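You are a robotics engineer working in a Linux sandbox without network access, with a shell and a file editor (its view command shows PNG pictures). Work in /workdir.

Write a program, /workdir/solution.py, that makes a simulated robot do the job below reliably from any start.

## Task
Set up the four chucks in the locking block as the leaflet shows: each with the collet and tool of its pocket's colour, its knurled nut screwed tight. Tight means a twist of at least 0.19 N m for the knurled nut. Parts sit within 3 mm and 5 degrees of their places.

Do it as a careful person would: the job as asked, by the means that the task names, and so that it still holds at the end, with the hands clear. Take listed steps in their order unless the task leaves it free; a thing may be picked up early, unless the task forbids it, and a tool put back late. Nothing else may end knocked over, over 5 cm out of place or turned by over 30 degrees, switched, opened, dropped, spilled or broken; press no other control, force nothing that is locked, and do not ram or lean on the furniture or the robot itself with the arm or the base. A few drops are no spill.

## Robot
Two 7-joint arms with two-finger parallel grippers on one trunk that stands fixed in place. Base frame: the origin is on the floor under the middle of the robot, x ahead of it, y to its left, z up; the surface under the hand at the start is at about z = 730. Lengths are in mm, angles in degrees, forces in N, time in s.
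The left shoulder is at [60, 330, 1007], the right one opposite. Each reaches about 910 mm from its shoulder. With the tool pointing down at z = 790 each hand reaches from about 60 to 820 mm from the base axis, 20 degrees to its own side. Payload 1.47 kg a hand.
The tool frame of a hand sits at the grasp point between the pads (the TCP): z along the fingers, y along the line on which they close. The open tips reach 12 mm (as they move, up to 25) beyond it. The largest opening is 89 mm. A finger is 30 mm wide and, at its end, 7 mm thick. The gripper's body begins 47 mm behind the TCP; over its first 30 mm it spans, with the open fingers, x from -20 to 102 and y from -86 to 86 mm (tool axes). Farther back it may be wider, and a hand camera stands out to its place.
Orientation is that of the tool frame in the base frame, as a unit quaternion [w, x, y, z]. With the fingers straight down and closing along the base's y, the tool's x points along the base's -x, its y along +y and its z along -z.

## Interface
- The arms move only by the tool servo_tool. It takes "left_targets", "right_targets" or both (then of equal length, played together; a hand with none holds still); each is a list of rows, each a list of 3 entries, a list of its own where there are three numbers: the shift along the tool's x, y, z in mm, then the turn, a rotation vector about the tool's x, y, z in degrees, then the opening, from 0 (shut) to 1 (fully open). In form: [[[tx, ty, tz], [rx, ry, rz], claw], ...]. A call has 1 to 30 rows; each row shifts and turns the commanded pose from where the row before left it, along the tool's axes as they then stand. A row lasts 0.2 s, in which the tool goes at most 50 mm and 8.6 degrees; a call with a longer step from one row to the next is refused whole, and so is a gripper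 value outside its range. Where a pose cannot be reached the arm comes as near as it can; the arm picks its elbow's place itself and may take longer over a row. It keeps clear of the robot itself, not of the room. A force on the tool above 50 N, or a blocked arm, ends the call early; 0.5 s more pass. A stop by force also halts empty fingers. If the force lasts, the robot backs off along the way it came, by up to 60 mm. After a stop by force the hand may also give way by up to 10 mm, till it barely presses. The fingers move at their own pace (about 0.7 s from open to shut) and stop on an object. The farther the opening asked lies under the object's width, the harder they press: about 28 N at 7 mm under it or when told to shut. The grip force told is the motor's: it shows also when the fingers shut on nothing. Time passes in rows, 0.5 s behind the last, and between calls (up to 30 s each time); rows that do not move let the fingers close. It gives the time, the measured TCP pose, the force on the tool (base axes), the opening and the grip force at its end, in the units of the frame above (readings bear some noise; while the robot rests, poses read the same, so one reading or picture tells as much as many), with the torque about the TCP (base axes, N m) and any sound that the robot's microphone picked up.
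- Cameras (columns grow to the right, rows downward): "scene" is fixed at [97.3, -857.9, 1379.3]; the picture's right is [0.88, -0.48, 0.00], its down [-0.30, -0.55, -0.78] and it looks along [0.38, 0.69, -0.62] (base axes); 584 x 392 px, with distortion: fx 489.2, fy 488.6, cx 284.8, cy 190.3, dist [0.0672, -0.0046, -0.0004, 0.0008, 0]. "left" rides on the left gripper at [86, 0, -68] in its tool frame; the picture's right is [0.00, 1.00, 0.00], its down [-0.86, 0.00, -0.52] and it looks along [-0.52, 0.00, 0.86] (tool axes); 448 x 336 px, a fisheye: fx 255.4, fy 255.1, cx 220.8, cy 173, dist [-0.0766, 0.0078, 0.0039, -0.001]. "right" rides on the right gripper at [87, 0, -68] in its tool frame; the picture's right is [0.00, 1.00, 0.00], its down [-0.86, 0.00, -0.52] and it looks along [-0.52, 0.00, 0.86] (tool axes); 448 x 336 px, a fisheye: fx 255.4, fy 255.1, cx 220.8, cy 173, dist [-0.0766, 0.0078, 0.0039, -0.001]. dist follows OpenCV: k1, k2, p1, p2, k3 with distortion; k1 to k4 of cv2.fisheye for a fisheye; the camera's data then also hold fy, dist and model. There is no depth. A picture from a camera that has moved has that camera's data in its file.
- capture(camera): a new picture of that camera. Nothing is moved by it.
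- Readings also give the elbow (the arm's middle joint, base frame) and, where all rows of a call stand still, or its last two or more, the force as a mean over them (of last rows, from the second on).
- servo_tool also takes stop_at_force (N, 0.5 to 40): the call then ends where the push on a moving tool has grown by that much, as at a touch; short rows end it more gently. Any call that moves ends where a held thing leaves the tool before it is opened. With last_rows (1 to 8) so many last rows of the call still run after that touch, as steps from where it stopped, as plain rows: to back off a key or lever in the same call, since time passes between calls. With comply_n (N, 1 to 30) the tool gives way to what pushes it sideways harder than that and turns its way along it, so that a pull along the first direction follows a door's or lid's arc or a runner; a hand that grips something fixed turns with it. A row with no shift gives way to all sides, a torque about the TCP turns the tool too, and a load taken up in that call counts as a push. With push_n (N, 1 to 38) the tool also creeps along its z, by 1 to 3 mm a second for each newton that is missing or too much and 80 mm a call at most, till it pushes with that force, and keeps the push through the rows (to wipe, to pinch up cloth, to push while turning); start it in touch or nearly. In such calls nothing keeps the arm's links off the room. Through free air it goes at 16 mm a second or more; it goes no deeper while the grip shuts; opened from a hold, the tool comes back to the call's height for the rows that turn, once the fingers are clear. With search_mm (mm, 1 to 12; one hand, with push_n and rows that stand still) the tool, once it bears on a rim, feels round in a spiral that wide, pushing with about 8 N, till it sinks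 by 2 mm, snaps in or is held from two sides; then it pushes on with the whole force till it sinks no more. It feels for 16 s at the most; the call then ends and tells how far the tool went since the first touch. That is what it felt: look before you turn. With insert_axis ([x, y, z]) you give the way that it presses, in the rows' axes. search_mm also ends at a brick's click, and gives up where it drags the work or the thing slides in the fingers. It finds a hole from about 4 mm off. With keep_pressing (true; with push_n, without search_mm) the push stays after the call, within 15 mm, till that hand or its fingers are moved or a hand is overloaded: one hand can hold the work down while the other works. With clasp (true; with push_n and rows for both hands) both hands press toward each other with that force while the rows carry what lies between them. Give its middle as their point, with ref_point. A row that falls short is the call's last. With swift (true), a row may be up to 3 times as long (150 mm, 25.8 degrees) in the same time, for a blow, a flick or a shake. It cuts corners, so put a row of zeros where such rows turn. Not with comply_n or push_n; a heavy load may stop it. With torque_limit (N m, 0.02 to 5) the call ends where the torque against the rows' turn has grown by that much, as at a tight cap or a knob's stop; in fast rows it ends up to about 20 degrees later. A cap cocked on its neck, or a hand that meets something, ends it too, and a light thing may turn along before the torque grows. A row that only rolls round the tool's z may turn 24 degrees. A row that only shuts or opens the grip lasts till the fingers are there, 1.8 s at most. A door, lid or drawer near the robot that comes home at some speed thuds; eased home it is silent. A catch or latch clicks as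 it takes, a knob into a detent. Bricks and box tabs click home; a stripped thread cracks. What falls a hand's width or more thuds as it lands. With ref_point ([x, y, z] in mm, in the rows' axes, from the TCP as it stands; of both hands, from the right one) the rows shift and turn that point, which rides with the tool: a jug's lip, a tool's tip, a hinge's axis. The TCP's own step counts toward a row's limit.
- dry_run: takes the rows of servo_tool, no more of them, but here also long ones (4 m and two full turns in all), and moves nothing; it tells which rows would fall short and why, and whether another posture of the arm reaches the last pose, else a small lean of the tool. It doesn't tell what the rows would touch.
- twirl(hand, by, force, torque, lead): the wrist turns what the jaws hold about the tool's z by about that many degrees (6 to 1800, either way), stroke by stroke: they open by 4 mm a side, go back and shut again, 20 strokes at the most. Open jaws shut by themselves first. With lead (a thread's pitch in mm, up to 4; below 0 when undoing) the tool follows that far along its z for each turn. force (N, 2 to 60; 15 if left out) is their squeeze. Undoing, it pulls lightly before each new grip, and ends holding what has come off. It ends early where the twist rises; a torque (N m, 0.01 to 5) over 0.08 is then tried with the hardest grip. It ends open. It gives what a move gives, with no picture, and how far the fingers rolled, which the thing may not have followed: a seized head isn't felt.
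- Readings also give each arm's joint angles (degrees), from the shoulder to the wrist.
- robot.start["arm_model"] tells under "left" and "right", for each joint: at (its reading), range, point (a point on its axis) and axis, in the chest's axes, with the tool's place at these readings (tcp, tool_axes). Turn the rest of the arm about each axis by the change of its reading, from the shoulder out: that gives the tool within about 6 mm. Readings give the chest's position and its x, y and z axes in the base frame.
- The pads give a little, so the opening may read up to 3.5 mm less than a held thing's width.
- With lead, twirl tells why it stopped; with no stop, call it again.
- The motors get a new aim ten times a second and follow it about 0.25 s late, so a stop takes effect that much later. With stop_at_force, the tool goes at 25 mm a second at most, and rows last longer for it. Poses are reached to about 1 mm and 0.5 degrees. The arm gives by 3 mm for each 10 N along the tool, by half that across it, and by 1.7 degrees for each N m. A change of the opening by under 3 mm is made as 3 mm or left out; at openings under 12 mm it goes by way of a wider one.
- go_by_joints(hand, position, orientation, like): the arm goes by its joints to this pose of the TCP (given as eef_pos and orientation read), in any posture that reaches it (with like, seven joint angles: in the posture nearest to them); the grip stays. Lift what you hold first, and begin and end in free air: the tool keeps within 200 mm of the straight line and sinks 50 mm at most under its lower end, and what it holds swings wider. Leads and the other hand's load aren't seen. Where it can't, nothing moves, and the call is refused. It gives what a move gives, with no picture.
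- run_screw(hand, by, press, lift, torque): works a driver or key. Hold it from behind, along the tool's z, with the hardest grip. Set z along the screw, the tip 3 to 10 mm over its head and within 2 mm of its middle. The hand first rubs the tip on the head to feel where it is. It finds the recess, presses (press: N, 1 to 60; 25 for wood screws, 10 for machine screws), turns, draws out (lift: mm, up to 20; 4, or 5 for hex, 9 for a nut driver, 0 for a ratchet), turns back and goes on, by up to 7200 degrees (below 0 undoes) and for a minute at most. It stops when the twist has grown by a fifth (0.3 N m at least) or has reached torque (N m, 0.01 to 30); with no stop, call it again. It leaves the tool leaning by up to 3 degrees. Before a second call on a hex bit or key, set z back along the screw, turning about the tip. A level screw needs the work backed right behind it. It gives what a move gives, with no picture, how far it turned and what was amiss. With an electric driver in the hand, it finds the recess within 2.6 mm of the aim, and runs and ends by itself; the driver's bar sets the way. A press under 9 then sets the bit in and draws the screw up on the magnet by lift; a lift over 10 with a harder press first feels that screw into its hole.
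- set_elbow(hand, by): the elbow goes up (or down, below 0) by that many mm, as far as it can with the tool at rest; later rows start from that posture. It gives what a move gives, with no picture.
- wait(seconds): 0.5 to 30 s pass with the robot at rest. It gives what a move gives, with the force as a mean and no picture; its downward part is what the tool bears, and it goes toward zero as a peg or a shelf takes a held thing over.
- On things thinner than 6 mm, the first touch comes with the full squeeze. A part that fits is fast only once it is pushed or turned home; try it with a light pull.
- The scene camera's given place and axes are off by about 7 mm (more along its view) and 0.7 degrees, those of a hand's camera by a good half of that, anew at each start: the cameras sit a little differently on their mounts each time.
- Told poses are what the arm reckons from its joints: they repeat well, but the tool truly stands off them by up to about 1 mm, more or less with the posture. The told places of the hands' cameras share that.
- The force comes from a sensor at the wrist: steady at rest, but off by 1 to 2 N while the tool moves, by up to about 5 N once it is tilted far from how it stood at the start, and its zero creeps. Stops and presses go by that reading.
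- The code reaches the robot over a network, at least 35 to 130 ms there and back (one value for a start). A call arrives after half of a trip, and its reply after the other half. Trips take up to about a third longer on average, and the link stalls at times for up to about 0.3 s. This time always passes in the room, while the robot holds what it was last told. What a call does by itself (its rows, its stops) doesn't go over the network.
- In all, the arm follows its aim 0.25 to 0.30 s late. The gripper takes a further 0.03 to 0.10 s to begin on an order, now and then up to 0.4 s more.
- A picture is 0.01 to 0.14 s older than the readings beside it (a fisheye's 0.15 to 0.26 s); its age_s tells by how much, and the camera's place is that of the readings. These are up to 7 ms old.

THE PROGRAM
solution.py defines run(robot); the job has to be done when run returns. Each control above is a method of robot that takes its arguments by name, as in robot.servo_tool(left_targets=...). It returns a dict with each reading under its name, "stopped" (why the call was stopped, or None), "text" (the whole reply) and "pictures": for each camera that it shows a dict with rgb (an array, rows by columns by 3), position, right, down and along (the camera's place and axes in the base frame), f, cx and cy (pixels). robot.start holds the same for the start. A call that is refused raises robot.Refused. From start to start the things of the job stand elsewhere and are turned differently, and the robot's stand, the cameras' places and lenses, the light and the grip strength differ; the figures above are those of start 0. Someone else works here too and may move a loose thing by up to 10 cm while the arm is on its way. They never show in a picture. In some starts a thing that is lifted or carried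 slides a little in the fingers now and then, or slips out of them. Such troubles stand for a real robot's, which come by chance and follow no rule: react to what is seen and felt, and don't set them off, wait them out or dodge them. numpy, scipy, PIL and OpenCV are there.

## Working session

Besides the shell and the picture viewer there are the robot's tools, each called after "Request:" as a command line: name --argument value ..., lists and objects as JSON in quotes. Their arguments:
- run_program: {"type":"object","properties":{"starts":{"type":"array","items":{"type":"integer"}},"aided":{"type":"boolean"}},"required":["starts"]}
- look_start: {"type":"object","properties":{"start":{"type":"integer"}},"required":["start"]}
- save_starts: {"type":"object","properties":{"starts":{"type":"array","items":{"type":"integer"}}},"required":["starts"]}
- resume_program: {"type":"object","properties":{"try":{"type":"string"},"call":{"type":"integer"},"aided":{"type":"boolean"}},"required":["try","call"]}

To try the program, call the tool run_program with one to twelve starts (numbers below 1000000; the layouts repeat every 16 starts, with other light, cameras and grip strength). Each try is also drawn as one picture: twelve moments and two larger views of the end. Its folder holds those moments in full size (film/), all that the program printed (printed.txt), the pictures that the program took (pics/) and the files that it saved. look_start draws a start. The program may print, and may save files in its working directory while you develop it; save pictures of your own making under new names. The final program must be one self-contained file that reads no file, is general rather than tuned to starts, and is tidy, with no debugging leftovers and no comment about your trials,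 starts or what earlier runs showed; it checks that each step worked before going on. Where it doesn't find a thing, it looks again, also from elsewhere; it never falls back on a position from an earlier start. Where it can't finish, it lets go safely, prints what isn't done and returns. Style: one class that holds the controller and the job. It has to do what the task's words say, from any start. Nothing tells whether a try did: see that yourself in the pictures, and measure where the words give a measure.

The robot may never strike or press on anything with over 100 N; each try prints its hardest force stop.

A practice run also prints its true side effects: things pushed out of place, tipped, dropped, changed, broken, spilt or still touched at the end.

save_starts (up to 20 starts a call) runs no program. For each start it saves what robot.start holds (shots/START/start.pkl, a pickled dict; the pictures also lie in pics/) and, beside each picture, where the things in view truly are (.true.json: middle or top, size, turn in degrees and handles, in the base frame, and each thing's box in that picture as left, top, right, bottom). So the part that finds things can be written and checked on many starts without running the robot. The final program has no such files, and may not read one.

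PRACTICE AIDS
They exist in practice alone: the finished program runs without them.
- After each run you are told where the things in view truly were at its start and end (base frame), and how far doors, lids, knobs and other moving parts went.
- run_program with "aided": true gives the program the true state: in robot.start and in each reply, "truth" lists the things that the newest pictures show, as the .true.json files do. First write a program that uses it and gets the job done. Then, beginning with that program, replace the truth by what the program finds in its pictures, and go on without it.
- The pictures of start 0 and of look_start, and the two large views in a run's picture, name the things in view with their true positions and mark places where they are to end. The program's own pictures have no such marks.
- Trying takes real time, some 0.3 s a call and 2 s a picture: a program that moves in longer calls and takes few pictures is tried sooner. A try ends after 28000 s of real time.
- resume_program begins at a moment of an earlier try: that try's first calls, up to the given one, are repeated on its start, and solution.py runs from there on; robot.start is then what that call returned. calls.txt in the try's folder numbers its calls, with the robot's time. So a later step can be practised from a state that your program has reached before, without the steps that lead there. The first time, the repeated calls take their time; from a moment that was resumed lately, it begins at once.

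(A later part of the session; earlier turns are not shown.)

```bash
cd /workdir; cat src/s3_fine.py
```

```text
@lru_cache(None)
def rims_of(model, slots):
    """The circles at the corners of a part's outline, and the edges of a chuck's slots."""
    rims = np.vstack([circle(z * UP, r, int(2 * r) + 8) for r, z in sorted({v[:2] for v in OUTLINES[model]}) if r > 2])
    if model[0] != 'chuck' or not slots:
        return rims
    rims = rims[(np.hypot(rims[:, 0], rims[:, 1]) < 17) | (np.abs(rims[:, 1]) > SLOT_HALF_WIDTH)]
    walls = [line((x * 15, y * SLOT_HALF_WIDTH, z), (x * 21, y * SLOT_HALF_WIDTH, z), 4)
             for x, y, z in product((1, -1), (1, -1), (48.4, 64.4))]
    walls += [line((x * 21.5, y * SLOT_HALF_WIDTH, z), (x * 21.5, y * SLOT_HALF_WIDTH, z + 5), 2)
              for x, y, z in product((1, -1), (1, -1), (48.4, 59.4))]
    return np.vstack([rims] + walls)


def contour_of(part, view):
    """The rims and flanks of a part that a view shows, as points with tangents in the site."""
    eye = (inverse(part.pose) @ view.eye)[:3, 3]
    pieces, outline = [rims_of(part.model, part.slots_known)], OUTLINES[part.model]
    for (r0, z0, _), (r1, z1, _) in zip(outline, outline[1:]):
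        if z1 - z0 > 3:
            cosine = (r0 + (r1 - r0) / (z1 - z0) * (eye[2] - z0)) / (np.hypot(eye[0], eye[1]) + 1e-9)
            for side in (1, -1) if abs(cosine) < 1 else ():
                angle = np.arctan2(eye[1], eye[0]) + side * np.arccos(cosine)
                radial = np.array([np.cos(angle), np.sin(angle), 0])
                pieces.append(line(r0 * radial + z0 * UP, r1 * radial + z1 * UP, int((z1 - z0) / 3)))
    contour = np.vstack(pieces)
    if part.model[0] == 'chuck' and part.slots_known:
        contour = contour[(np.abs(contour[:, 0]) < 21.6) | (np.abs(contour[:, 1]) > SLOT_HALF_WIDTH)]
    distance = np.linalg.norm(contour[:, :3] - eye, axis=1)
    shown = cast_on_part(part.model, eye, unit(contour[:, :3] - eye), part.slots_known)[0] > distance - 1.5
    contour = np.hstack([carried(part.pose, contour[:, :3]), contour[:, 3:] @ part.pose[:3, :3].T])
    rows, columns, _ = pixels_in_sight(view, contour[:, :3])
    return contour[shown & (view.clear[rows, columns] > 0) & (view.depth[rows, columns] > distance - 5)]


def moved(part, frame):
    return Record(**{**vars(part), 'pose': frame})


def polish(part, views, slack, axes=None, reaches=(4, 3, 2, 1.5)):
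    """Fit a part's pose to the edges in views, and tell which share of its contour has an edge on it.

    Slack is how far the pose may be off: three shifts and three turns, in the given axes or the site's.
    """
    pivot = pose(patch_of(part))
    pivot[:3, :3] = np.eye(3) if axes is None else axes[:3, :3]
    first, slack = inverse(pivot) @ part.pose, np.array(slack, float)
    values, share = np.zeros(6), 0.0

    def change(values):
        return pivot @ pose(values[:3] * slack[:3], values[3:] * slack[3:])

    for reach in reaches:
        contours = [contour_of(part, view) for view in views]
        matches = [(view, *matched_edges(view, shown, reach)) for view, shown in zip(views, contours) if len(shown)]
        if not matches:
            break
        back = inverse(change(values))

        def misses(values):
            shift = change(values) @ back
            return np.concatenate([edge_misses(view, carried(shift, points), *rest) for view, points, *rest in matches])

        miss = misses(values)
        slopes = np.column_stack([(misses(values + step) - miss) / 0.01 for step in np.eye(6) * 0.01])
        step = np.zeros(6)
        for _ in range(5):
            weights = 0.5 / (1 + ((miss + slopes @ step) / (0.3 * reach)) ** 2)
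            step = -np.linalg.solve(slopes.T * weights @ slopes + np.eye(6), slopes.T * weights @ miss + values)
        values = values + step
        part = moved(part, change(values) @ first)
        share = np.sum(np.exp(-(miss + slopes @ step) ** 2)) / sum(map(len, contours))
    return part, share


def slot_scores(part, view, angles):
    """For some turns of a chuck about its axis: how well the edges of its flange agree with a view's."""
    band = np.vstack([circle(z * UP, 26, 16)[:, :3] for z in (46, 67)])
    zone = hull_mask(view, [carried(part.pose, band)]) & (view.clear > 0)
    if zone.sum() < 50:
        return np.zeros(len(angles))
    left, top, width, height = cv2.boundingRect(cv2.dilate(zone.astype(np.uint8), None, iterations=3))
    box = np.s_[top:top + height, left:left + width]

    def slopes(shade, blur):
        slope = np.stack(np.gradient(cv2.GaussianBlur(shade, (0, 0), blur)))
        return slope / np.maximum(np.hypot(*slope) / 0.15, 1) * zone[box]

    seen, scores = slopes(np.log(view.rgb[box].mean(2) + 12), 1.0), []
    for angle in angles:
        eye = inverse(part.pose @ turned('z', angle)) @ view.eye
        depth, look = cast_on_part(part.model, eye[:3, 3], view.rays[box].reshape(-1, 3) @ eye[:3, :3].T)
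        look = np.where(depth < view.depth[box].ravel() + 3, look, view.bare_look[box].ravel())
        drawn = slopes(SHADES[look].reshape(height, width), 1.3)
        scores.append(np.sum(drawn * (seen - drawn / 4)))
    return np.array(scores)


def with_slots(part, views, trust=0.0):
    """The part with, if it is a chuck, the turn of its slots worked out; trust favours the turn that it has."""
    if part.model[0] != 'chuck':
        return part
    angles = np.arange(-88, 90, 4)
    scores = sum(slot_scores(part, view, angles) for view in views) - trust * np.minimum(np.abs(angles) / 12, 1)
    part = Record(**{**vars(part), 'pose': part.pose @ turned('z', angles[scores.argmax()]), 'slots_known': True})
    return polish(part, views, (1, 1, 0.1, 0, 0, 3), part.pose, (2, 1.5))[0]


def set_down(part, axis):
    """The part with the given axis, its patch where it was, lowered onto the fixtures."""
    frame = pose_along(patch_of(part) - PATCH_HEIGHT[part.model[0]] * axis, axis, part.pose[:3, :2] @ (1, 0.01))
    frame[2, 3] -= height_over_fixtures(carried(frame, skin_of(part.model) * (0.85, 0.85, 1)))
    return moved(part, frame)


def laid_down(part):
    """The part lying level on the top, of the table or a fixture, that is nearest to its underside."""
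    patch, radius = patch_of(part), width_of(part.model) / 2
    floor = min(np.unique(fixture_map()), key=lambda top: abs(top + radius - patch[2]))
    return new_part(part.model, np.append(patch[:2], floor + radius), unit(part.pose[:3, 2] * (1, 1, 0) + (1e-6, 0, 0)))


def twins(part):
    """A part as it is, and turned end for end about its patch."""
    return [new_part(part.model, patch_of(part), way * part.pose[:3, 2]) for way in (1, -1)]


def end_marks(tool, views):
    """How well views bear out which end of a tool is which: it ends where it should, and its shank is plain."""
    end, marks = length_of(tool.model), 0.0
    heights = np.arange(-6, end + 5, 0.5)

    def stretches(*spans):
        return sum(weight * ((heights >= low) & (heights < high)) / (high - low) for low, high, weight in spans)

    changing = stretches((-1.5, 1.5, 1), (end - 3, end + 0.5, 1), (4, 31, -3))
    standing_out = stretches((-5, -2, -1), (1, 4, 1), (end - 5, end - 2, 1), (end + 1, end + 4, -1))
    for view in views:
        side = np.cross(tool.pose[:3, 2], unit(view.eye[:3, 3] - patch_of(tool)))
        offsets = np.outer((-0.85, 0.85, -0.3, 0, 0.3), width_of(tool.model) * unit(side))
        points = carried(tool.pose, np.outer(heights, UP)) + offsets[:, None]
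        shades = np.log(sample(view.smooth, project(view, points)) / 256 + 12)
        change = np.linalg.norm(np.gradient(shades[2:], axis=1), axis=2).mean(0)
        contrast = np.linalg.norm(shades[2:] - shades[:2, None], axis=3).mean(1).min(0)
        marks += side @ side * pixels_in_sight(view, points[3])[2] @ (change * changing + contrast * standing_out / 5)
    return marks


def settle(part, views, seats, hops=0):
    """The pose near a part's rough one that fits the views best, and how well; an upright or level one is favoured.

    While the fit is poor, up to so many random hops from the best pose so far are tried as well.
    """
    fits, random = [], np.random.default_rng(0)

    def consider(start, slack=(4, 4, 4, 15, 15, 15), reaches=(4, 3, 2, 1.5), favour=1.0):
        fit, share = polish(start, views, slack, reaches=reaches)
        score, sight = support(fit, views)
        sunk = np.clip(-height_over_fixtures(carried(fit.pose, skin_of(fit.model, 4.0) * (0.6, 0.6, 1))), 0, 5)
        fits.append((share * favour * (1 + score / (sight + 1)) * (1 - 0.04 * sunk), fit, share * favour))
        fits.sort(key=lambda entry: -entry[0])

    axes = [part.pose[:3, 2]]
    if part.model[0] == 'nut':
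        axes += [-part.pose[:3, 2], -UP] + [carried(turned(a, t), UP) for a in 'xy' for t in (27, -27)]
    elif part.model[0] == 'chuck':
        axes += [-part.pose[:3, 2]]
    for axis in axes:
        consider(new_part(part.model, patch_of(part), axis))
    for rest in [set_down(part, UP)] + [moved(part, seat.pose) for seat in seats]:
        if np.linalg.norm(patch_of(rest) - patch_of(part)) < 10:
            consider(rest, (4, 4, 0.3, 0, 0, 0), favour=1.12)
    for k in range(hops):
        if fits[0][2] > 0.5:
            break
        base = fits[k % 2][1]
        axis = unit((base.pose[:3, 2] if k % 3 else UP) + 0.3 * random.normal(size=3))
        consider(new_part(part.model, patch_of(base) + 4 * random.normal(size=3), axis), reaches=(8, 5, 3, 1.5))
    if part.model[0] != 'tool' or is_standing(fits[0][1]):
        return fits[0][1:]
    for twin in twins(fits[0][1]):
        consider(twin, (2, 2, 2, 3, 3, 3))
        if part_gap(laid_down(twin), twin) < 25:
            consider(laid_down(twin), (4, 4, 0.3, 0, 0, 6), (6, 4, 3, 2, 1.5), favour=1.12)
    return max(twins(fits[0][1]), key=lambda twin: end_marks(twin, views)), fits[0][2]


def edge_maps(view):
    """For each of eight directions, how clearly an edge runs that way within two pixels of each pixel."""
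    shade = np.log(view.smooth.mean(2, dtype=np.float32) / 256 + 12)
    down, right = np.gradient(shade)
    across = [np.abs(down * np.cos(angle) - right * np.sin(angle)) for angle in np.arange(8) * np.pi / 8]
    return np.stack([cv2.dilate(np.minimum(slope / 0.06, 1), None, iterations=2) for slope in across]) * view.clear


def slides(part, pivot, view, count=10):
    """The poses, turned and shifted between the pads, at which a held part's contour meets the most edges."""
    kind, edges, found = KINDS[part.model[0]], edge_maps(view), []
    grip = pose(carried(part.pose, pivot))
    grip[:3, :3] = view.tool[:3, :3]
    shifts = grid(np.arange(-9, 10, 1.5), [0], np.arange(-9, 16, 1.5)) @ grip[:3, :3].T
    for turn in range(-kind.swing, kind.swing + 1, 4):
        start = moved(part, grip @ turned('y', turn) @ inverse(grip) @ part.pose)
        contour = contour_of(start, view)
        dx, dy = (project(view, contour[:, :3] + 0.1 * contour[:, 3:]) - project(view, contour[:, :3])).T
        rows, columns, _ = pixels_in_sight(view, contour[:, :3] + shifts[:, None])
        score = (edges[np.rint(np.arctan2(dy, dx) * 8 / np.pi).astype(int) % 8, rows, columns] - 0.4).sum(1)
        found += [(score[k], moved(part, pose(shifts[k]) @ start.pose)) for k in np.argsort(-score)[:6]]
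    chosen = []
    for _, slid in sorted(found, key=lambda pair: -pair[0]):
        if len(chosen) < count and all(part_gap(slid, other) > 3 for other in chosen):
            chosen.append(slid)
    return chosen


def fit_in_hand(part, pivot, view):
    """A held part as it is believed to be, unless a view shows that it has slid in the fingers."""
    usual_sight = support(part, [view])[1]

    def rated(start, slack, reaches, doubt):
        fit, share = polish(start, [view], slack, view.tool, reaches)
        spread = len(np.unique(project(view, contour_of(fit, view)[:, :3]) // 3, axis=0))
        score, sight = support(fit, [view])
        slide = np.linalg.norm(carried(fit.pose, pivot) - carried(part.pose, pivot))
        # Only a chuck is heavy enough to swing freely between the pads, and no part swings up by itself.
        sinks = (fit.pose[2, 2] - part.pose[2, 2]) * (pivot[2] - length_of(part.model) / 2) > 0
        stiffness = 0.001 if part.model[0] == 'chuck' else 0.005 if sinks else 0.02
        doubt *= 0.12 + 0.012 * slide + stiffness * min(angle_between(fit.pose[:3, 2], part.pose[:3, 2]), 20)
        return share * spread / (spread + 9) + 0.25 * score / (max(sight, usual_sight) + 20) - doubt, fit

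    rivals = [rated(part, (0.15, 0.5, 0.15, 0.5, 0.1, 1), (3, 2), 0)]
    rivals += [rated(start, (1, 0.5, 1.5, 0.5, 2, 2), (6, 3, 2), 1) for start in [part] + slides(part, pivot, view)]
    return max(rivals, key=lambda rival: rival[0])[1]


def part_gap(a, b):
    """How far the ends of two placings of a part lie apart."""
    ends = UP * [[0], [max(length_of(a.model), 40)]]
    return np.linalg.norm(carried(a.pose, ends) - carried(b.pose, ends), axis=1).max()


@lru_cache(None)
def core_of(model):
    """A map by height and radius of what lies well inside a part's material."""
    section = np.zeros((101, 31), np.uint8)
    cv2.fillPoly(section, [np.rint(np.array(OUTLINES[model])[:, :2] + (0, 2)).astype(np.int32)], 1)
    return cv2.erode(section, None, iterations=2)


def coincide(a, b):
    """Whether two parts would fill the same room."""
    for first, second in ((a, b), (b, a)):
        x, y, z = carried(inverse(second.pose) @ first.pose, skin_of(first.model, 4.0)).T
        rows, columns = (z + 2.5).astype(int).clip(0, 100), (np.hypot(x, y) + 0.5).astype(int).clip(0, 30)
        if core_of(second.model)[rows, columns].sum() > 5:
            return True
    return a.model == b.model and np.linalg.norm(patch_of(a) - patch_of(b)) < 15


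def is_standing(part):
    return angle_between(part.pose[:3, 2], UP) < 2
```

```bash
cd /workdir && ls -la && wc -l solution.py && ls dev | head -50 && md5sum solution.py
```

```text
total 164
drwxr-xr-x  12 agent agent   4096 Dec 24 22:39 .
drwxr-xr-x  22 root  root    4096 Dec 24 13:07 ..
drwxr-xr-x   2 agent agent   4096 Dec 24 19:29 __pycache__
drwxr-xr-x   3 agent agent   4096 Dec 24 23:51 dev
drwxr-xr-x   2 agent agent   4096 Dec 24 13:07 pics
drwxr-xr-x 105 agent agent   4096 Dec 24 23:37 runs
drwxr-xr-x  21 agent agent   4096 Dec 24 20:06 shots
-rw-r--r--   1 agent agent 112373 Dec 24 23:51 solution.py
drwxr-xr-x   2 agent agent   4096 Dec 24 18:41 src
drwxr-xr-x   2 agent agent   4096 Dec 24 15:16 src_v1
drwxr-xr-x   2 agent agent   4096 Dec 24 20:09 src_v2
drwxr-xr-x   2 agent agent   4096 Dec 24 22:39 src_v3
drwxr-xr-x   3 agent agent   4096 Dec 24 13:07 start0
2099 solution.py
__pycache__
after.txt
b1.py
b2.py
b3.py
b4.py
before.txt
c1.py
c2.py
c3.py
cal0.pkl
cal16.pkl
cam.py
det0.pkl
det1.pkl
det10.pkl
det11.pkl
det12.pkl
det13.pkl
det14.pkl
det15.pkl
det2.pkl
det3.pkl
det4.pkl
det5.pkl
det6.pkl
det7.pkl
det8.pkl
det9.pkl
ds.py
e1.py
e2.py
e3.py
e4.py
e5.py
e6.py
e7.py
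e8.py
e9.py
ed.py
fit.py
g1.py
g2.py
h1.py
h2.py
h3.py
h4.py
holds.pkl
k1.py
kin.py
c70d9b3fd995308d5f4c3dd42cf673fc  solution.py
```

Request:
run_program --starts '[124,125,126,127,128,129,130,131]'

```text
start 124: the program ran to its end; ended at 1439 s after 833 calls; force stops 0; side effects: none; picture: runs/033_start124/film.png
truly, at the start (base frame, mm): collet chuck middle [459.0, 75.0, 788.0], turned -14.0 degrees; red collet middle [326.0, 160.0, 741.0], turned 103.0 degrees; twist drill middle [579.0, -375.0, 788.0], turned -90.0 degrees; collet chuck middle [333.0, 234.0, 776.0], turned -13.0 degrees; yellow collet middle [632.0, 310.0, 759.0], turned 60.0 degrees; reamer middle [579.0, -425.0, 789.0], turned -90.0 degrees; collet chuck middle [414.0, 299.0, 788.0], turned 61.0 degrees; green collet middle [392.0, 17.0, 759.0], turned 2.0 degrees; edge finder middle [579.0, -325.0, 781.0], turned -90.0 degrees; collet chuck middle [634.0, 90.0, 788.0], turned 120.0 degrees; blue collet middle [612.0, -11.0, 759.0], turned 38.0 degrees; spot drill middle [579.0, -275.0, 783.0], turned -90.0 degrees; knurled nut middle [337.0, -319.0, 749.0], turned -116.0 degrees; knurled nut middle [365.0, -116.0, 753.0], turned 153.0 degrees; knurled nut middle [552.0, -479.0, 750.0], turned 134.0 degrees; knurled nut middle [368.0, -210.0, 753.0], turned -133.0 degrees
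truly, at the end (base frame, mm): collet chuck middle [539.0, -33.0, 794.0], turned -91.0 degrees; twist drill middle [540.0, 42.0, 864.0], turned -71.0 degrees; collet chuck middle [539.0, -183.0, 794.0], turned -88.0 degrees; reamer middle [539.0, -32.0, 865.0], turned -80.0 degrees; collet chuck middle [539.0, 42.0, 794.0], turned 92.0 degrees; edge finder middle [539.0, -108.0, 857.0], turned -78.0 degrees; collet chuck middle [539.0, -108.0, 794.0], turned 91.0 degrees; spot drill middle [540.0, -183.0, 859.0], turned -89.0 degrees; knurled nut middle [539.0, 42.0, 841.0], turned -143.0 degrees; knurled nut middle [539.0, -108.0, 841.0], turned 153.0 degrees; knurled nut middle [539.0, -33.0, 841.0], turned -105.0 degrees; knurled nut middle [539.0, -183.0, 841.0], turned -132.0 degrees
Trouble: a move ended early: stopped in row 4 (left hand): the held thing left the tool; the commanded pose is now the measured one
All four chucks are set up and their nuts are tight.

start 125: the program ran to its end; ended at 1397 s after 813 calls; force stops 0; side effects: none; picture: runs/033_start125/film.png
truly, at the start (base frame, mm): collet chuck middle [701.0, 187.0, 788.0], turned 93.0 degrees; red collet middle [374.0, 255.0, 741.0], turned -64.0 degrees; twist drill middle [629.0, -375.0, 788.0], turned -90.0 degrees; collet chuck middle [662.0, 327.0, 788.0], turned -78.0 degrees; yellow collet middle [481.0, -224.0, 759.0], turned 125.0 degrees; reamer middle [629.0, -425.0, 789.0], turned -90.0 degrees; collet chuck middle [408.0, 27.0, 788.0], turned 85.0 degrees; green collet middle [486.0, 255.0, 759.0], turned -23.0 degrees; edge finder middle [629.0, -325.0, 781.0], turned -90.0 degrees; collet chuck middle [664.0, 403.0, 750.0], turned -6.0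 degrees; blue collet middle [455.0, -125.0, 759.0], turned -172.0 degrees; spot drill middle [629.0, -275.0, 783.0], turned -90.0 degrees; knurled nut middle [560.0, -480.0, 749.0], turned -11.0 degrees; knurled nut middle [701.0, -58.0, 753.0], turned -156.0 degrees; knurled nut middle [533.0, -304.0, 753.0], turned 42.0 degrees; knurled nut middle [677.0, -304.0, 753.0], turned 71.0 degrees
truly, at the end (base frame, mm): collet chuck middle [589.0, 42.0, 794.0], turned 90.0 degrees; red collet middle [589.0, 42.0, 835.0], turned 32.0 degrees; twist drill middle [589.0, 41.0, 864.0], turned -62.0 degrees; collet chuck middle [589.0, -108.0, 794.0], turned -90.0 degrees; yellow collet middle [589.0, -34.0, 835.0], turned 107.0 degrees; reamer middle [590.0, -34.0, 865.0], turned -63.0 degrees; collet chuck middle [589.0, -33.0, 794.0], turned 90.0 degrees; green collet middle [590.0, -108.0, 835.0], turned -56.0 degrees; edge finder middle [590.0, -108.0, 857.0], turned -78.0 degrees; collet chuck middle [589.0, -183.0, 794.0], turned -89.0 degrees; blue collet middle [589.0, -183.0, 835.0], turned -169.0 degrees; spot drill middle [589.0, -183.0, 859.0], turned -90.0 degrees; knurled nut middle [589.0, -33.0, 841.0], turned 104.0 degrees; knurled nut middle [589.0, -108.0, 841.0], turned -165.0 degrees; knurled nut middle [589.0, 42.0, 841.0], turned 75.0 degrees; knurled nut middle [589.0, -183.0, 841.0], turned 86.0 degrees
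All four chucks are set up and their nuts are tight.

start 126: the program ran to its end; ended at 1367 s after 769 calls; force stops 0; side effects: none; picture: runs/033_start126/film.png
truly, at the start (base frame, mm): collet chuck middle [439.0, 360.0, 791.0], turned -90.0 degrees; red collet middle [497.0, 427.0, 759.0], turned 136.0 degrees; twist drill middle [529.0, -275.0, 788.0], turned -90.0 degrees; collet chuck middle [558.0, 421.0, 788.0], turned -14.0 degrees; yellow collet middle [350.0, -96.0, 759.0], turned -121.0 degrees; reamer middle [529.0, -325.0, 789.0], turned -90.0 degrees; collet chuck middle [520.0, 212.0, 787.0], turned -175.0 degrees; green collet middle [300.0, 415.0, 759.0], turned -91.0 degrees; edge finder middle [529.0, -225.0, 781.0], turned -90.0 degrees; collet chuck middle [287.0, 224.0, 776.0], turned -44.0 degrees; blue collet middle [366.0, 32.0, 759.0], turned -110.0 degrees; spot drill middle [529.0, -175.0, 783.0], turned -90.0 degrees; knurled nut middle [286.0, -160.0, 748.0], turned -15.0 degrees; knurled nut middle [347.0, -296.0, 753.0], turned 30.0 degrees; knurled nut middle [600.0, -383.0, 748.0], turned -172.0 degrees; knurled nut middle [450.0, -381.0, 749.0], turned -24.0 degrees
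truly, at the end (base frame, mm): collet chuck middle [489.0, 67.0, 794.0], turned -89.0 degrees; red collet middle [488.0, 143.0, 835.0], turned 44.0 degrees; twist drill middle [488.0, 143.0, 864.0], turned -61.0 degrees; collet chuck middle [489.0, -83.0, 794.0], turned -89.0 degrees; yellow collet middle [489.0, 67.0, 835.0], turned -119.0 degrees; reamer middle [489.0, 67.0, 865.0], turned -61.0 degrees; collet chuck middle [489.0, 142.0, 794.0], turned -88.0 degrees; green collet middle [489.0, -7.0, 835.0], turned -141.0 degrees; edge finder middle [489.0, -7.0, 857.0], turned -75.0 degrees; collet chuck middle [489.0, -8.0, 794.0], turned -88.0 degrees; blue collet middle [489.0, -82.0, 835.0], turned -112.0 degrees; spot drill middle [489.0, -82.0, 859.0], turned -75.0 degrees; knurled nut middle [489.0, -8.0, 841.0], turned -43.0 degrees; knurled nut middle [489.0, -83.0, 841.0], turned 44.0 degrees; knurled nut middle [489.0, 142.0, 841.0], turned -35.0 degrees; knurled nut middle [489.0, 67.0, 841.0], turned 108.0 degrees
All four chucks are set up and their nuts are tight.

start 127: the program ran to its end; ended at 1405 s after 798 calls; force stops 0; side effects: none; picture: runs/033_start127/film.png
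truly, at the start (base frame, mm): collet chuck middle [746.0, 51.0, 788.0], turned -14.0 degrees; red collet middle [563.0, -67.0, 759.0], turned -103.0 degrees; twist drill middle [679.0, -425.0, 788.0], turned -90.0 degrees; collet chuck middle [459.0, 99.0, 788.0], turned -136.0 degrees; yellow collet middle [765.0, 226.0, 759.0], turned 83.0 degrees; reamer middle [679.0, -475.0, 789.0], turned -90.0 degrees; collet chuck middle [589.0, 125.0, 791.0], turned -90.0 degrees; green collet middle [694.0, 265.0, 759.0], turned 30.0 degrees; edge finder middle [679.0, -375.0, 781.0], turned -90.0 degrees; collet chuck middle [746.0, 131.0, 788.0], turned -132.0 degrees; blue collet middle [519.0, -34.0, 759.0], turned -16.0 degrees; spot drill middle [679.0, -325.0, 783.0], turned -90.0 degrees; knurled nut middle [537.0, -156.0, 753.0], turned -128.0 degrees; knurled nut middle [435.0, -45.0, 748.0], turned -18.0 degrees; knurled nut middle [681.0, -535.0, 748.0], turned 105.0 degrees; knurled nut middle [456.0, -513.0, 750.0], turned -46.0 degrees
truly, at the end (base frame, mm): collet chuck middle [639.0, -83.0, 794.0], turned -92.0 degrees; red collet middle [639.0, -8.0, 835.0], turned 142.0 degrees; twist drill middle [640.0, -8.0, 864.0], turned -64.0 degrees; collet chuck middle [639.0, -158.0, 794.0], turned -91.0 degrees; yellow collet middle [640.0, -83.0, 835.0], turned 65.0 degrees; reamer middle [640.0, -83.0, 865.0], turned -63.0 degrees; collet chuck middle [639.0, -233.0, 794.0], turned -89.0 degrees; green collet middle [639.0, -158.0, 835.0], turned 66.0 degrees; edge finder middle [639.0, -158.0, 857.0], turned -79.0 degrees; collet chuck middle [639.0, -8.0, 794.0], turned -92.0 degrees; blue collet middle [639.0, -233.0, 835.0], turned -51.0 degrees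; spot drill middle [639.0, -233.0, 859.0], turned -91.0 degrees; knurled nut middle [639.0, -158.0, 841.0], turned -178.0 degrees; knurled nut middle [639.0, -233.0, 841.0], turned 0.0 degrees; knurled nut middle [639.0, -83.0, 841.0], turned -170.0 degrees; knurled nut middle [639.0, -8.0, 841.0], turned 102.0 degrees
All four chucks are set up and their nuts are tight.

start 128: the program ran to its end; ended at 1504 s after 853 calls; force stops 0; side effects: none; picture: runs/033_start128/film.png
truly, at the start (base frame, mm): collet chuck middle [378.0, 18.0, 788.0], turned -18.0 degrees; red collet middle [304.0, 209.0, 759.0], turned 66.0 degrees; twist drill middle [529.0, -375.0, 788.0], turned -90.0 degrees; collet chuck middle [306.0, 266.0, 788.0], turned 93.0 degrees; yellow collet middle [387.0, -202.0, 759.0], turned 56.0 degrees; reamer middle [529.0, -425.0, 789.0], turned -90.0 degrees; collet chuck middle [320.0, -81.0, 788.0], turned 142.0 degrees; green collet middle [373.0, 130.0, 759.0], turned -14.0 degrees; edge finder middle [529.0, -325.0, 781.0], turned -90.0 degrees; collet chuck middle [591.0, 55.0, 788.0], turned 125.0 degrees; blue collet middle [601.0, 140.0, 759.0], turned 23.0 degrees; spot drill middle [529.0, -275.0, 783.0], turned -90.0 degrees; knurled nut middle [330.0, -189.0, 753.0], turned 13.0 degrees; knurled nut middle [591.0, -179.0, 753.0], turned -54.0 degrees; knurled nut middle [321.0, -466.0, 753.0], turned -29.0 degrees; knurled nut middle [450.0, -269.0, 753.0], turned 124.0 degrees
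truly, at the end (base frame, mm): collet chuck middle [489.0, -108.0, 794.0], turned -88.0 degrees; red collet middle [489.0, 43.0, 835.0], turned 49.0 degrees; twist drill middle [489.0, 43.0, 864.0], turned -65.0 degrees; collet chuck middle [489.0, 42.0, 794.0], turned 88.0 degrees; yellow collet middle [489.0, -32.0, 835.0], turned 57.0 degrees; reamer middle [489.0, -32.0, 865.0], turned -46.0 degrees; collet chuck middle [489.0, -183.0, 794.0], turned 92.0 degrees; green collet middle [489.0, -107.0, 835.0], turned -35.0 degrees; edge finder middle [489.0, -107.0, 857.0], turned -93.0 degrees; collet chuck middle [489.0, -32.0, 794.0], turned 91.0 degrees; blue collet middle [489.0, -182.0, 835.0], turned 54.0 degrees; spot drill middle [489.0, -183.0, 859.0], turned -90.0 degrees; knurled nut middle [489.0, 42.0, 841.0], turned 28.0 degrees; knurled nut middle [489.0, -32.0, 841.0], turned -91.0 degrees; knurled nut middle [489.0, -108.0, 841.0], turned 16.0 degrees; knurled nut middle [489.0, -183.0, 841.0], turned -148.0 degrees
Trouble: a move ended early: stopped in row 4 (left hand): the held thing left the tool; the commanded pose is now the measured one
Trouble: a move ended early: stopped (left hand): the held thing left the tool; the commanded pose is now the measured one
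Trouble: a move ended early: stopped in row 3 (right hand): the held thing left the tool; the commanded pose is now the measured one
Trouble: a move ended early: stopped in row 3 (right hand): the held thing left the tool; the commanded pose is now the measured one
All four chucks are set up and their nuts are tight.

start 129: the program ran to its end; ended at 1377 s after 775 calls; force stops 0; side effects: none; picture: runs/033_start129/film.png
truly, at the start (base frame, mm): collet chuck middle [380.0, 328.0, 788.0], turned 146.0 degrees; red collet middle [400.0, -43.0, 759.0], turned -76.0 degrees; twist drill middle [579.0, -375.0, 788.0], turned -90.0 degrees; collet chuck middle [338.0, 50.0, 776.0], turned -127.0 degrees; yellow collet middle [420.0, 34.0, 759.0], turned -99.0 degrees; reamer middle [579.0, -425.0, 789.0], turned -90.0 degrees; collet chuck middle [609.0, 376.0, 753.0], turned 179.0 degrees; green collet middle [617.0, 49.0, 759.0], turned -88.0 degrees; edge finder middle [579.0, -325.0, 781.0], turned -90.0 degrees; collet chuck middle [450.0, -125.0, 788.0], turned 31.0 degrees; blue collet middle [635.0, 129.0, 759.0], turned -36.0 degrees; spot drill middle [579.0, -275.0, 783.0], turned -90.0 degrees; knurled nut middle [531.0, -296.0, 753.0], turned -103.0 degrees; knurled nut middle [677.0, -355.0, 750.0], turned -106.0 degrees; knurled nut middle [383.0, -427.0, 753.0], turned -117.0 degrees; knurled nut middle [535.0, -409.0, 753.0], turned -158.0 degrees
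truly, at the end (base frame, mm): collet chuck middle [539.0, -108.0, 794.0], turned 90.0 degrees; red collet middle [539.0, 42.0, 835.0], turned -74.0 degrees; twist drill middle [539.0, 42.0, 864.0], turned -62.0 degrees; collet chuck middle [539.0, -33.0, 794.0], turned -89.0 degrees; yellow collet middle [539.0, -33.0, 835.0], turned -101.0 degrees; reamer middle [539.0, -33.0, 865.0], turned -61.0 degrees; collet chuck middle [539.0, -183.0, 794.0], turned 89.0 degrees; green collet middle [539.0, -108.0, 835.0], turned -93.0 degrees; edge finder middle [539.0, -109.0, 857.0], turned -92.0 degrees; collet chuck middle [539.0, 42.0, 794.0], turned 90.0 degrees; blue collet middle [539.0, -183.0, 835.0], turned -69.0 degrees; spot drill middle [539.0, -183.0, 859.0], turned -90.0 degrees; knurled nut middle [539.0, -183.0, 841.0], turned -91.0 degrees; knurled nut middle [539.0, -33.0, 841.0], turned -76.0 degrees; knurled nut middle [539.0, 42.0, 841.0], turned -75.0 degrees; knurled nut middle [539.0, -108.0, 841.0], turned -147.0 degrees
All four chucks are set up and their nuts are tight.

start 130: the program ran to its end; ended at 1537 s after 926 calls; force stops 0; side effects: none; picture: runs/033_start130/film.png
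truly, at the start (base frame, mm): collet chuck middle [373.0, 394.0, 776.0], turned 22.0 degrees; red collet middle [287.0, 385.0, 747.0], turned -128.0 degrees; twist drill middle [529.0, -325.0, 788.0], turned -90.0 degrees; collet chuck middle [423.0, 430.0, 751.0], turned 45.0 degrees; yellow collet middle [286.0, 260.0, 747.0], turned -25.0 degrees; reamer middle [529.0, -375.0, 789.0], turned -90.0 degrees; collet chuck middle [581.0, 122.0, 788.0], turned 179.0 degrees; green collet middle [329.0, 12.0, 759.0], turned -137.0 degrees; edge finder middle [529.0, -275.0, 781.0], turned -90.0 degrees; collet chuck middle [608.0, 351.0, 788.0], turned 123.0 degrees; blue collet middle [315.0, 174.0, 759.0], turned -73.0 degrees; spot drill middle [529.0, -225.0, 783.0], turned -90.0 degrees; knurled nut middle [419.0, -336.0, 753.0], turned 12.0 degrees; knurled nut middle [288.0, -65.0, 749.0], turned 127.0 degrees; knurled nut middle [401.0, -68.0, 753.0], turned 15.0 degrees; knurled nut middle [584.0, -261.0, 753.0], turned -174.0 degrees
truly, at the end (base frame, mm): collet chuck middle [489.0, 92.0, 794.0], turned 88.0 degrees; red collet middle [490.0, 92.0, 835.0], turned -171.0 degrees; twist drill middle [490.0, 92.0, 864.0], turned -47.0 degrees; collet chuck middle [489.0, -58.0, 794.0], turned 92.0 degrees; yellow collet middle [489.0, 17.0, 835.0], turned -46.0 degrees; reamer middle [490.0, 17.0, 865.0], turned -63.0 degrees; collet chuck middle [489.0, -133.0, 794.0], turned 92.0 degrees; green collet middle [490.0, -58.0, 835.0], turned -139.0 degrees; edge finder middle [490.0, -58.0, 857.0], turned -76.0 degrees; collet chuck middle [489.0, 17.0, 794.0], turned 88.0 degrees; spot drill middle [490.0, -133.0, 859.0], turned -89.0 degrees; knurled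 nut middle [489.0, -133.0, 841.0], turned 19.0 degrees; knurled nut middle [489.0, 17.0, 841.0], turned -2.0 degrees; knurled nut middle [489.0, -58.0, 841.0], turned -87.0 degrees; knurled nut middle [489.0, 92.0, 841.0], turned -150.0 degrees
Trouble: a move ended early: stopped in row 2 (left hand): the held thing left the tool; the commanded pose is now the measured one
All four chucks are set up and their nuts are tight.

start 131: the program ran to its end; ended at 1409 s after 774 calls; force stops 0; side effects: none; picture: runs/033_start131/film.png
truly, at the start (base frame, mm): collet chuck middle [675.0, -43.0, 788.0], turned -162.0 degrees; red collet middle [458.0, -132.0, 759.0], turned -99.0 degrees; twist drill middle [629.0, -425.0, 788.0], turned -90.0 degrees; collet chuck middle [428.0, 271.0, 788.0], turned 154.0 degrees; yellow collet middle [419.0, -21.0, 759.0], turned -90.0 degrees; reamer middle [629.0, -475.0, 789.0], turned -90.0 degrees; collet chuck middle [539.0, 125.0, 791.0], turned -90.0 degrees; green collet middle [686.0, 118.0, 759.0], turned 15.0 degrees; edge finder middle [629.0, -375.0, 781.0], turned -90.0 degrees; collet chuck middle [610.0, 62.0, 786.0], turned 180.0 degrees; blue collet middle [715.0, 20.0, 759.0], turned 84.0 degrees; spot drill middle [629.0, -325.0, 783.0], turned -90.0 degrees; knurled nut middle [684.0, -165.0, 753.0], turned -53.0 degrees; knurled nut middle [387.0, -140.0, 749.0], turned 80.0 degrees; knurled nut middle [442.0, -508.0, 753.0], turned 61.0 degrees; knurled nut middle [440.0, -227.0, 753.0], turned 113.0 degrees
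truly, at the end (base frame, mm): collet chuck middle [589.0, -233.0, 794.0], turned -89.0 degrees; twist drill middle [589.0, -9.0, 864.0], turned -60.0 degrees; collet chuck middle [589.0, -83.0, 794.0], turned 92.0 degrees; reamer middle [588.0, -83.0, 865.0], turned -60.0 degrees; collet chuck middle [589.0, -158.0, 794.0], turned -89.0 degrees; green collet middle [589.0, -158.0, 835.0], turned -2.0 degrees; edge finder middle [590.0, -158.0, 857.0], turned -75.0 degrees; collet chuck middle [589.0, -8.0, 794.0], turned -89.0 degrees; blue collet middle [589.0, -233.0, 835.0], turned 69.0 degrees; spot drill middle [589.0, -234.0, 859.0], turned -91.0 degrees; knurled nut middle [589.0, -233.0, 841.0], turned -54.0 degrees; knurled nut middle [589.0, -83.0, 841.0], turned -71.0 degrees; knurled nut middle [589.0, -8.0, 841.0], turned 110.0 degrees; knurled nut middle [589.0, -158.0, 841.0], turned 113.0 degrees
Trouble: the green collet is no longer where it was
All four chucks are set up and their nuts are tight.
```

View /workdir/runs/033_start124/film.png

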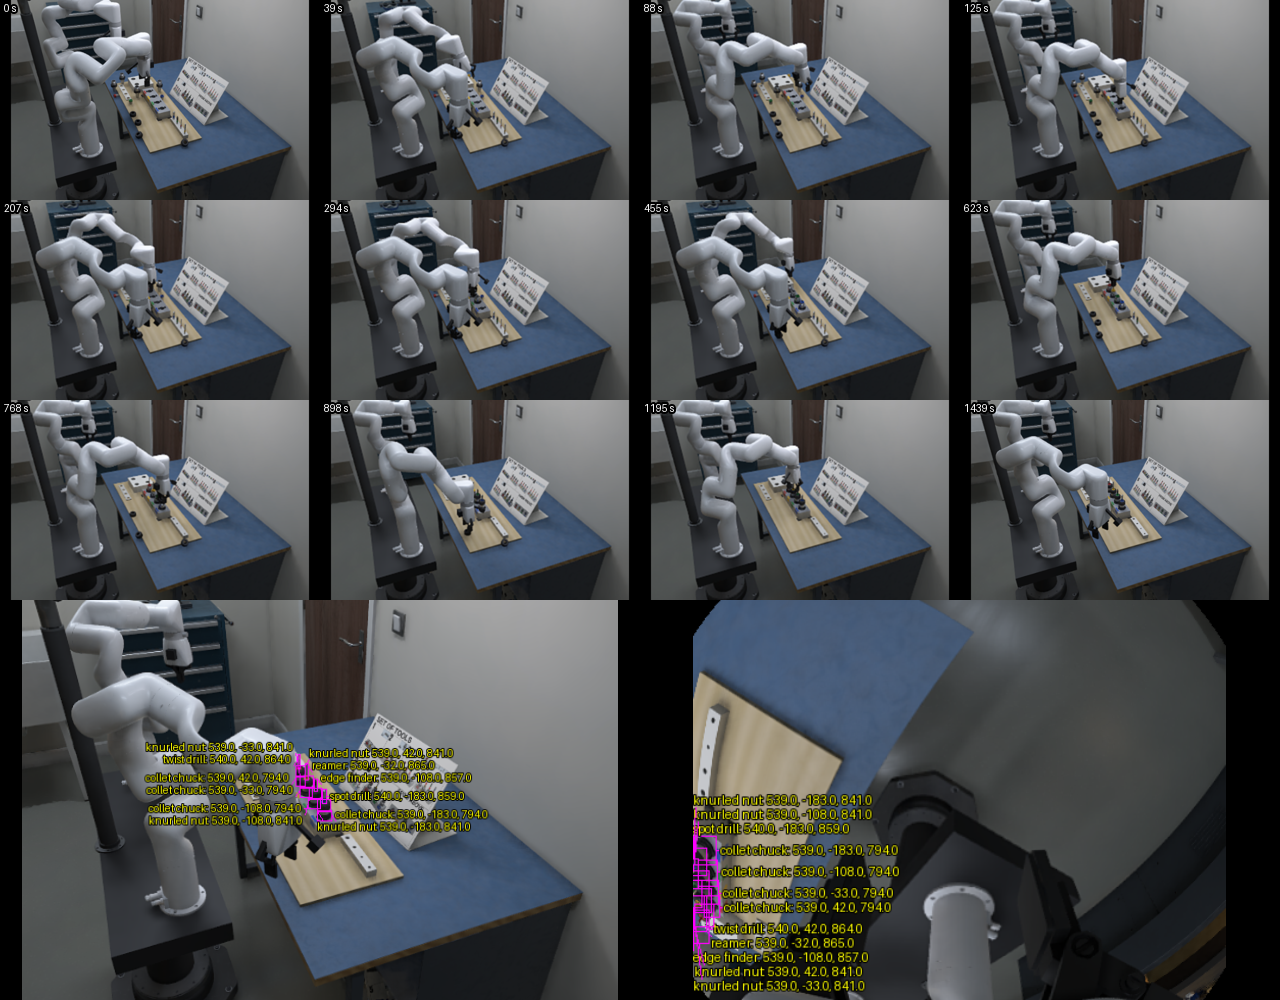

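```bash
cd /workdir && ls runs/033_start124 runs/033_start124/film && ls runs/033_start124/pics | wc -l && for s in 124 128 130 131; do echo == $s; cat runs/033_start$s/printed.txt; done; cat dev/mo.py
```

```text
runs/033_start124:
calls.txt
film
film.png
pics
printed.txt
solution.py

runs/033_start124/film:
00_0s.png
01_39s.png
02_88s.png
03_125s.png
04_207s.png
05_294s.png
06_455s.png
07_623s.png
08_768s.png
09_898s.png
10_1195s.png
11_1439s.png
318
== 124
Trouble: a move ended early: stopped in row 4 (left hand): the held thing left the tool; the commanded pose is now the measured one
All four chucks are set up and their nuts are tight.
== 128
Trouble: a move ended early: stopped in row 4 (left hand): the held thing left the tool; the commanded pose is now the measured one
Trouble: a move ended early: stopped (left hand): the held thing left the tool; the commanded pose is now the measured one
Trouble: a move ended early: stopped in row 3 (right hand): the held thing left the tool; the commanded pose is now the measured one
Trouble: a move ended early: stopped in row 3 (right hand): the held thing left the tool; the commanded pose is now the measured one
All four chucks are set up and their nuts are tight.
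== 130
Trouble: a move ended early: stopped in row 2 (left hand): the held thing left the tool; the commanded pose is now the measured one
All four chucks are set up and their nuts are tight.
== 131
Trouble: the green collet is no longer where it was
All four chucks are set up and their nuts are tight.
# mo.py run first last [step] : montage of the pictures taken between two calls
import sys,glob,os,cv2,numpy as np
d='/workdir/runs/'+sys.argv[1]; a,b=int(sys.argv[2]),int(sys.argv[3]); st=int(sys.argv[4]) if len(sys.argv)>4 else 1
L=[l.split() for l in open(d+'/calls.txt')]; caps=[(int(l[0]),float(l[1])) for l in L if l[-1]=='capture']
pics=[f for f in sorted(glob.glob(d+'/pics/*.png'),key=lambda f:int(os.path.basename(f).split('_')[0])) if not os.path.basename(f).startswith('000_')]
ims=[]
for (c,t),f in list(zip(caps[::-1],pics[::-1]))[::-1]:
    if a<=c<=b:
        im=cv2.resize(cv2.imread(f),(320,240),interpolation=cv2.INTER_AREA); cv2.putText(im,'#%d %.0fs %s'%(c,t,os.path.basename(f)[4:5]),(3,14),0,.5,(0,255,255),1); ims.append(im)
ims=ims[::st]; print(len(ims))
while len(ims)%6: ims.append(0*ims[0])
cv2.imwrite('/workdir/dev/t.png',np.vstack([np.hstack(ims[i:i+6]) for i in range(0,len(ims),6)]))
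```

```bash
cd /workdir && cat > dev/last.py <<'EOF'
import sys,glob,os,cv2,numpy as np
rows=[]
for r in sys.argv[1:]:
    pics=[f for f in sorted(glob.glob('/workdir/runs/'+r+'/pics/*.png'),key=lambda f:int(os.path.basename(f).split('_')[0]))]
    ims=[]
    for f in pics[-4:]:
        im=cv2.resize(cv2.imread(f),(448,336)); cv2.putText(im,r+' '+os.path.basename(f),(3,14),0,.5,(0,255,255),1); ims.append(im)
    rows.append(np.hstack(ims))
cv2.imwrite('/workdir/dev/t.png',np.vstack(rows))
EOF
python3 dev/last.py 033_start124 033_start130 033_start131
```

```text
(no output)
```

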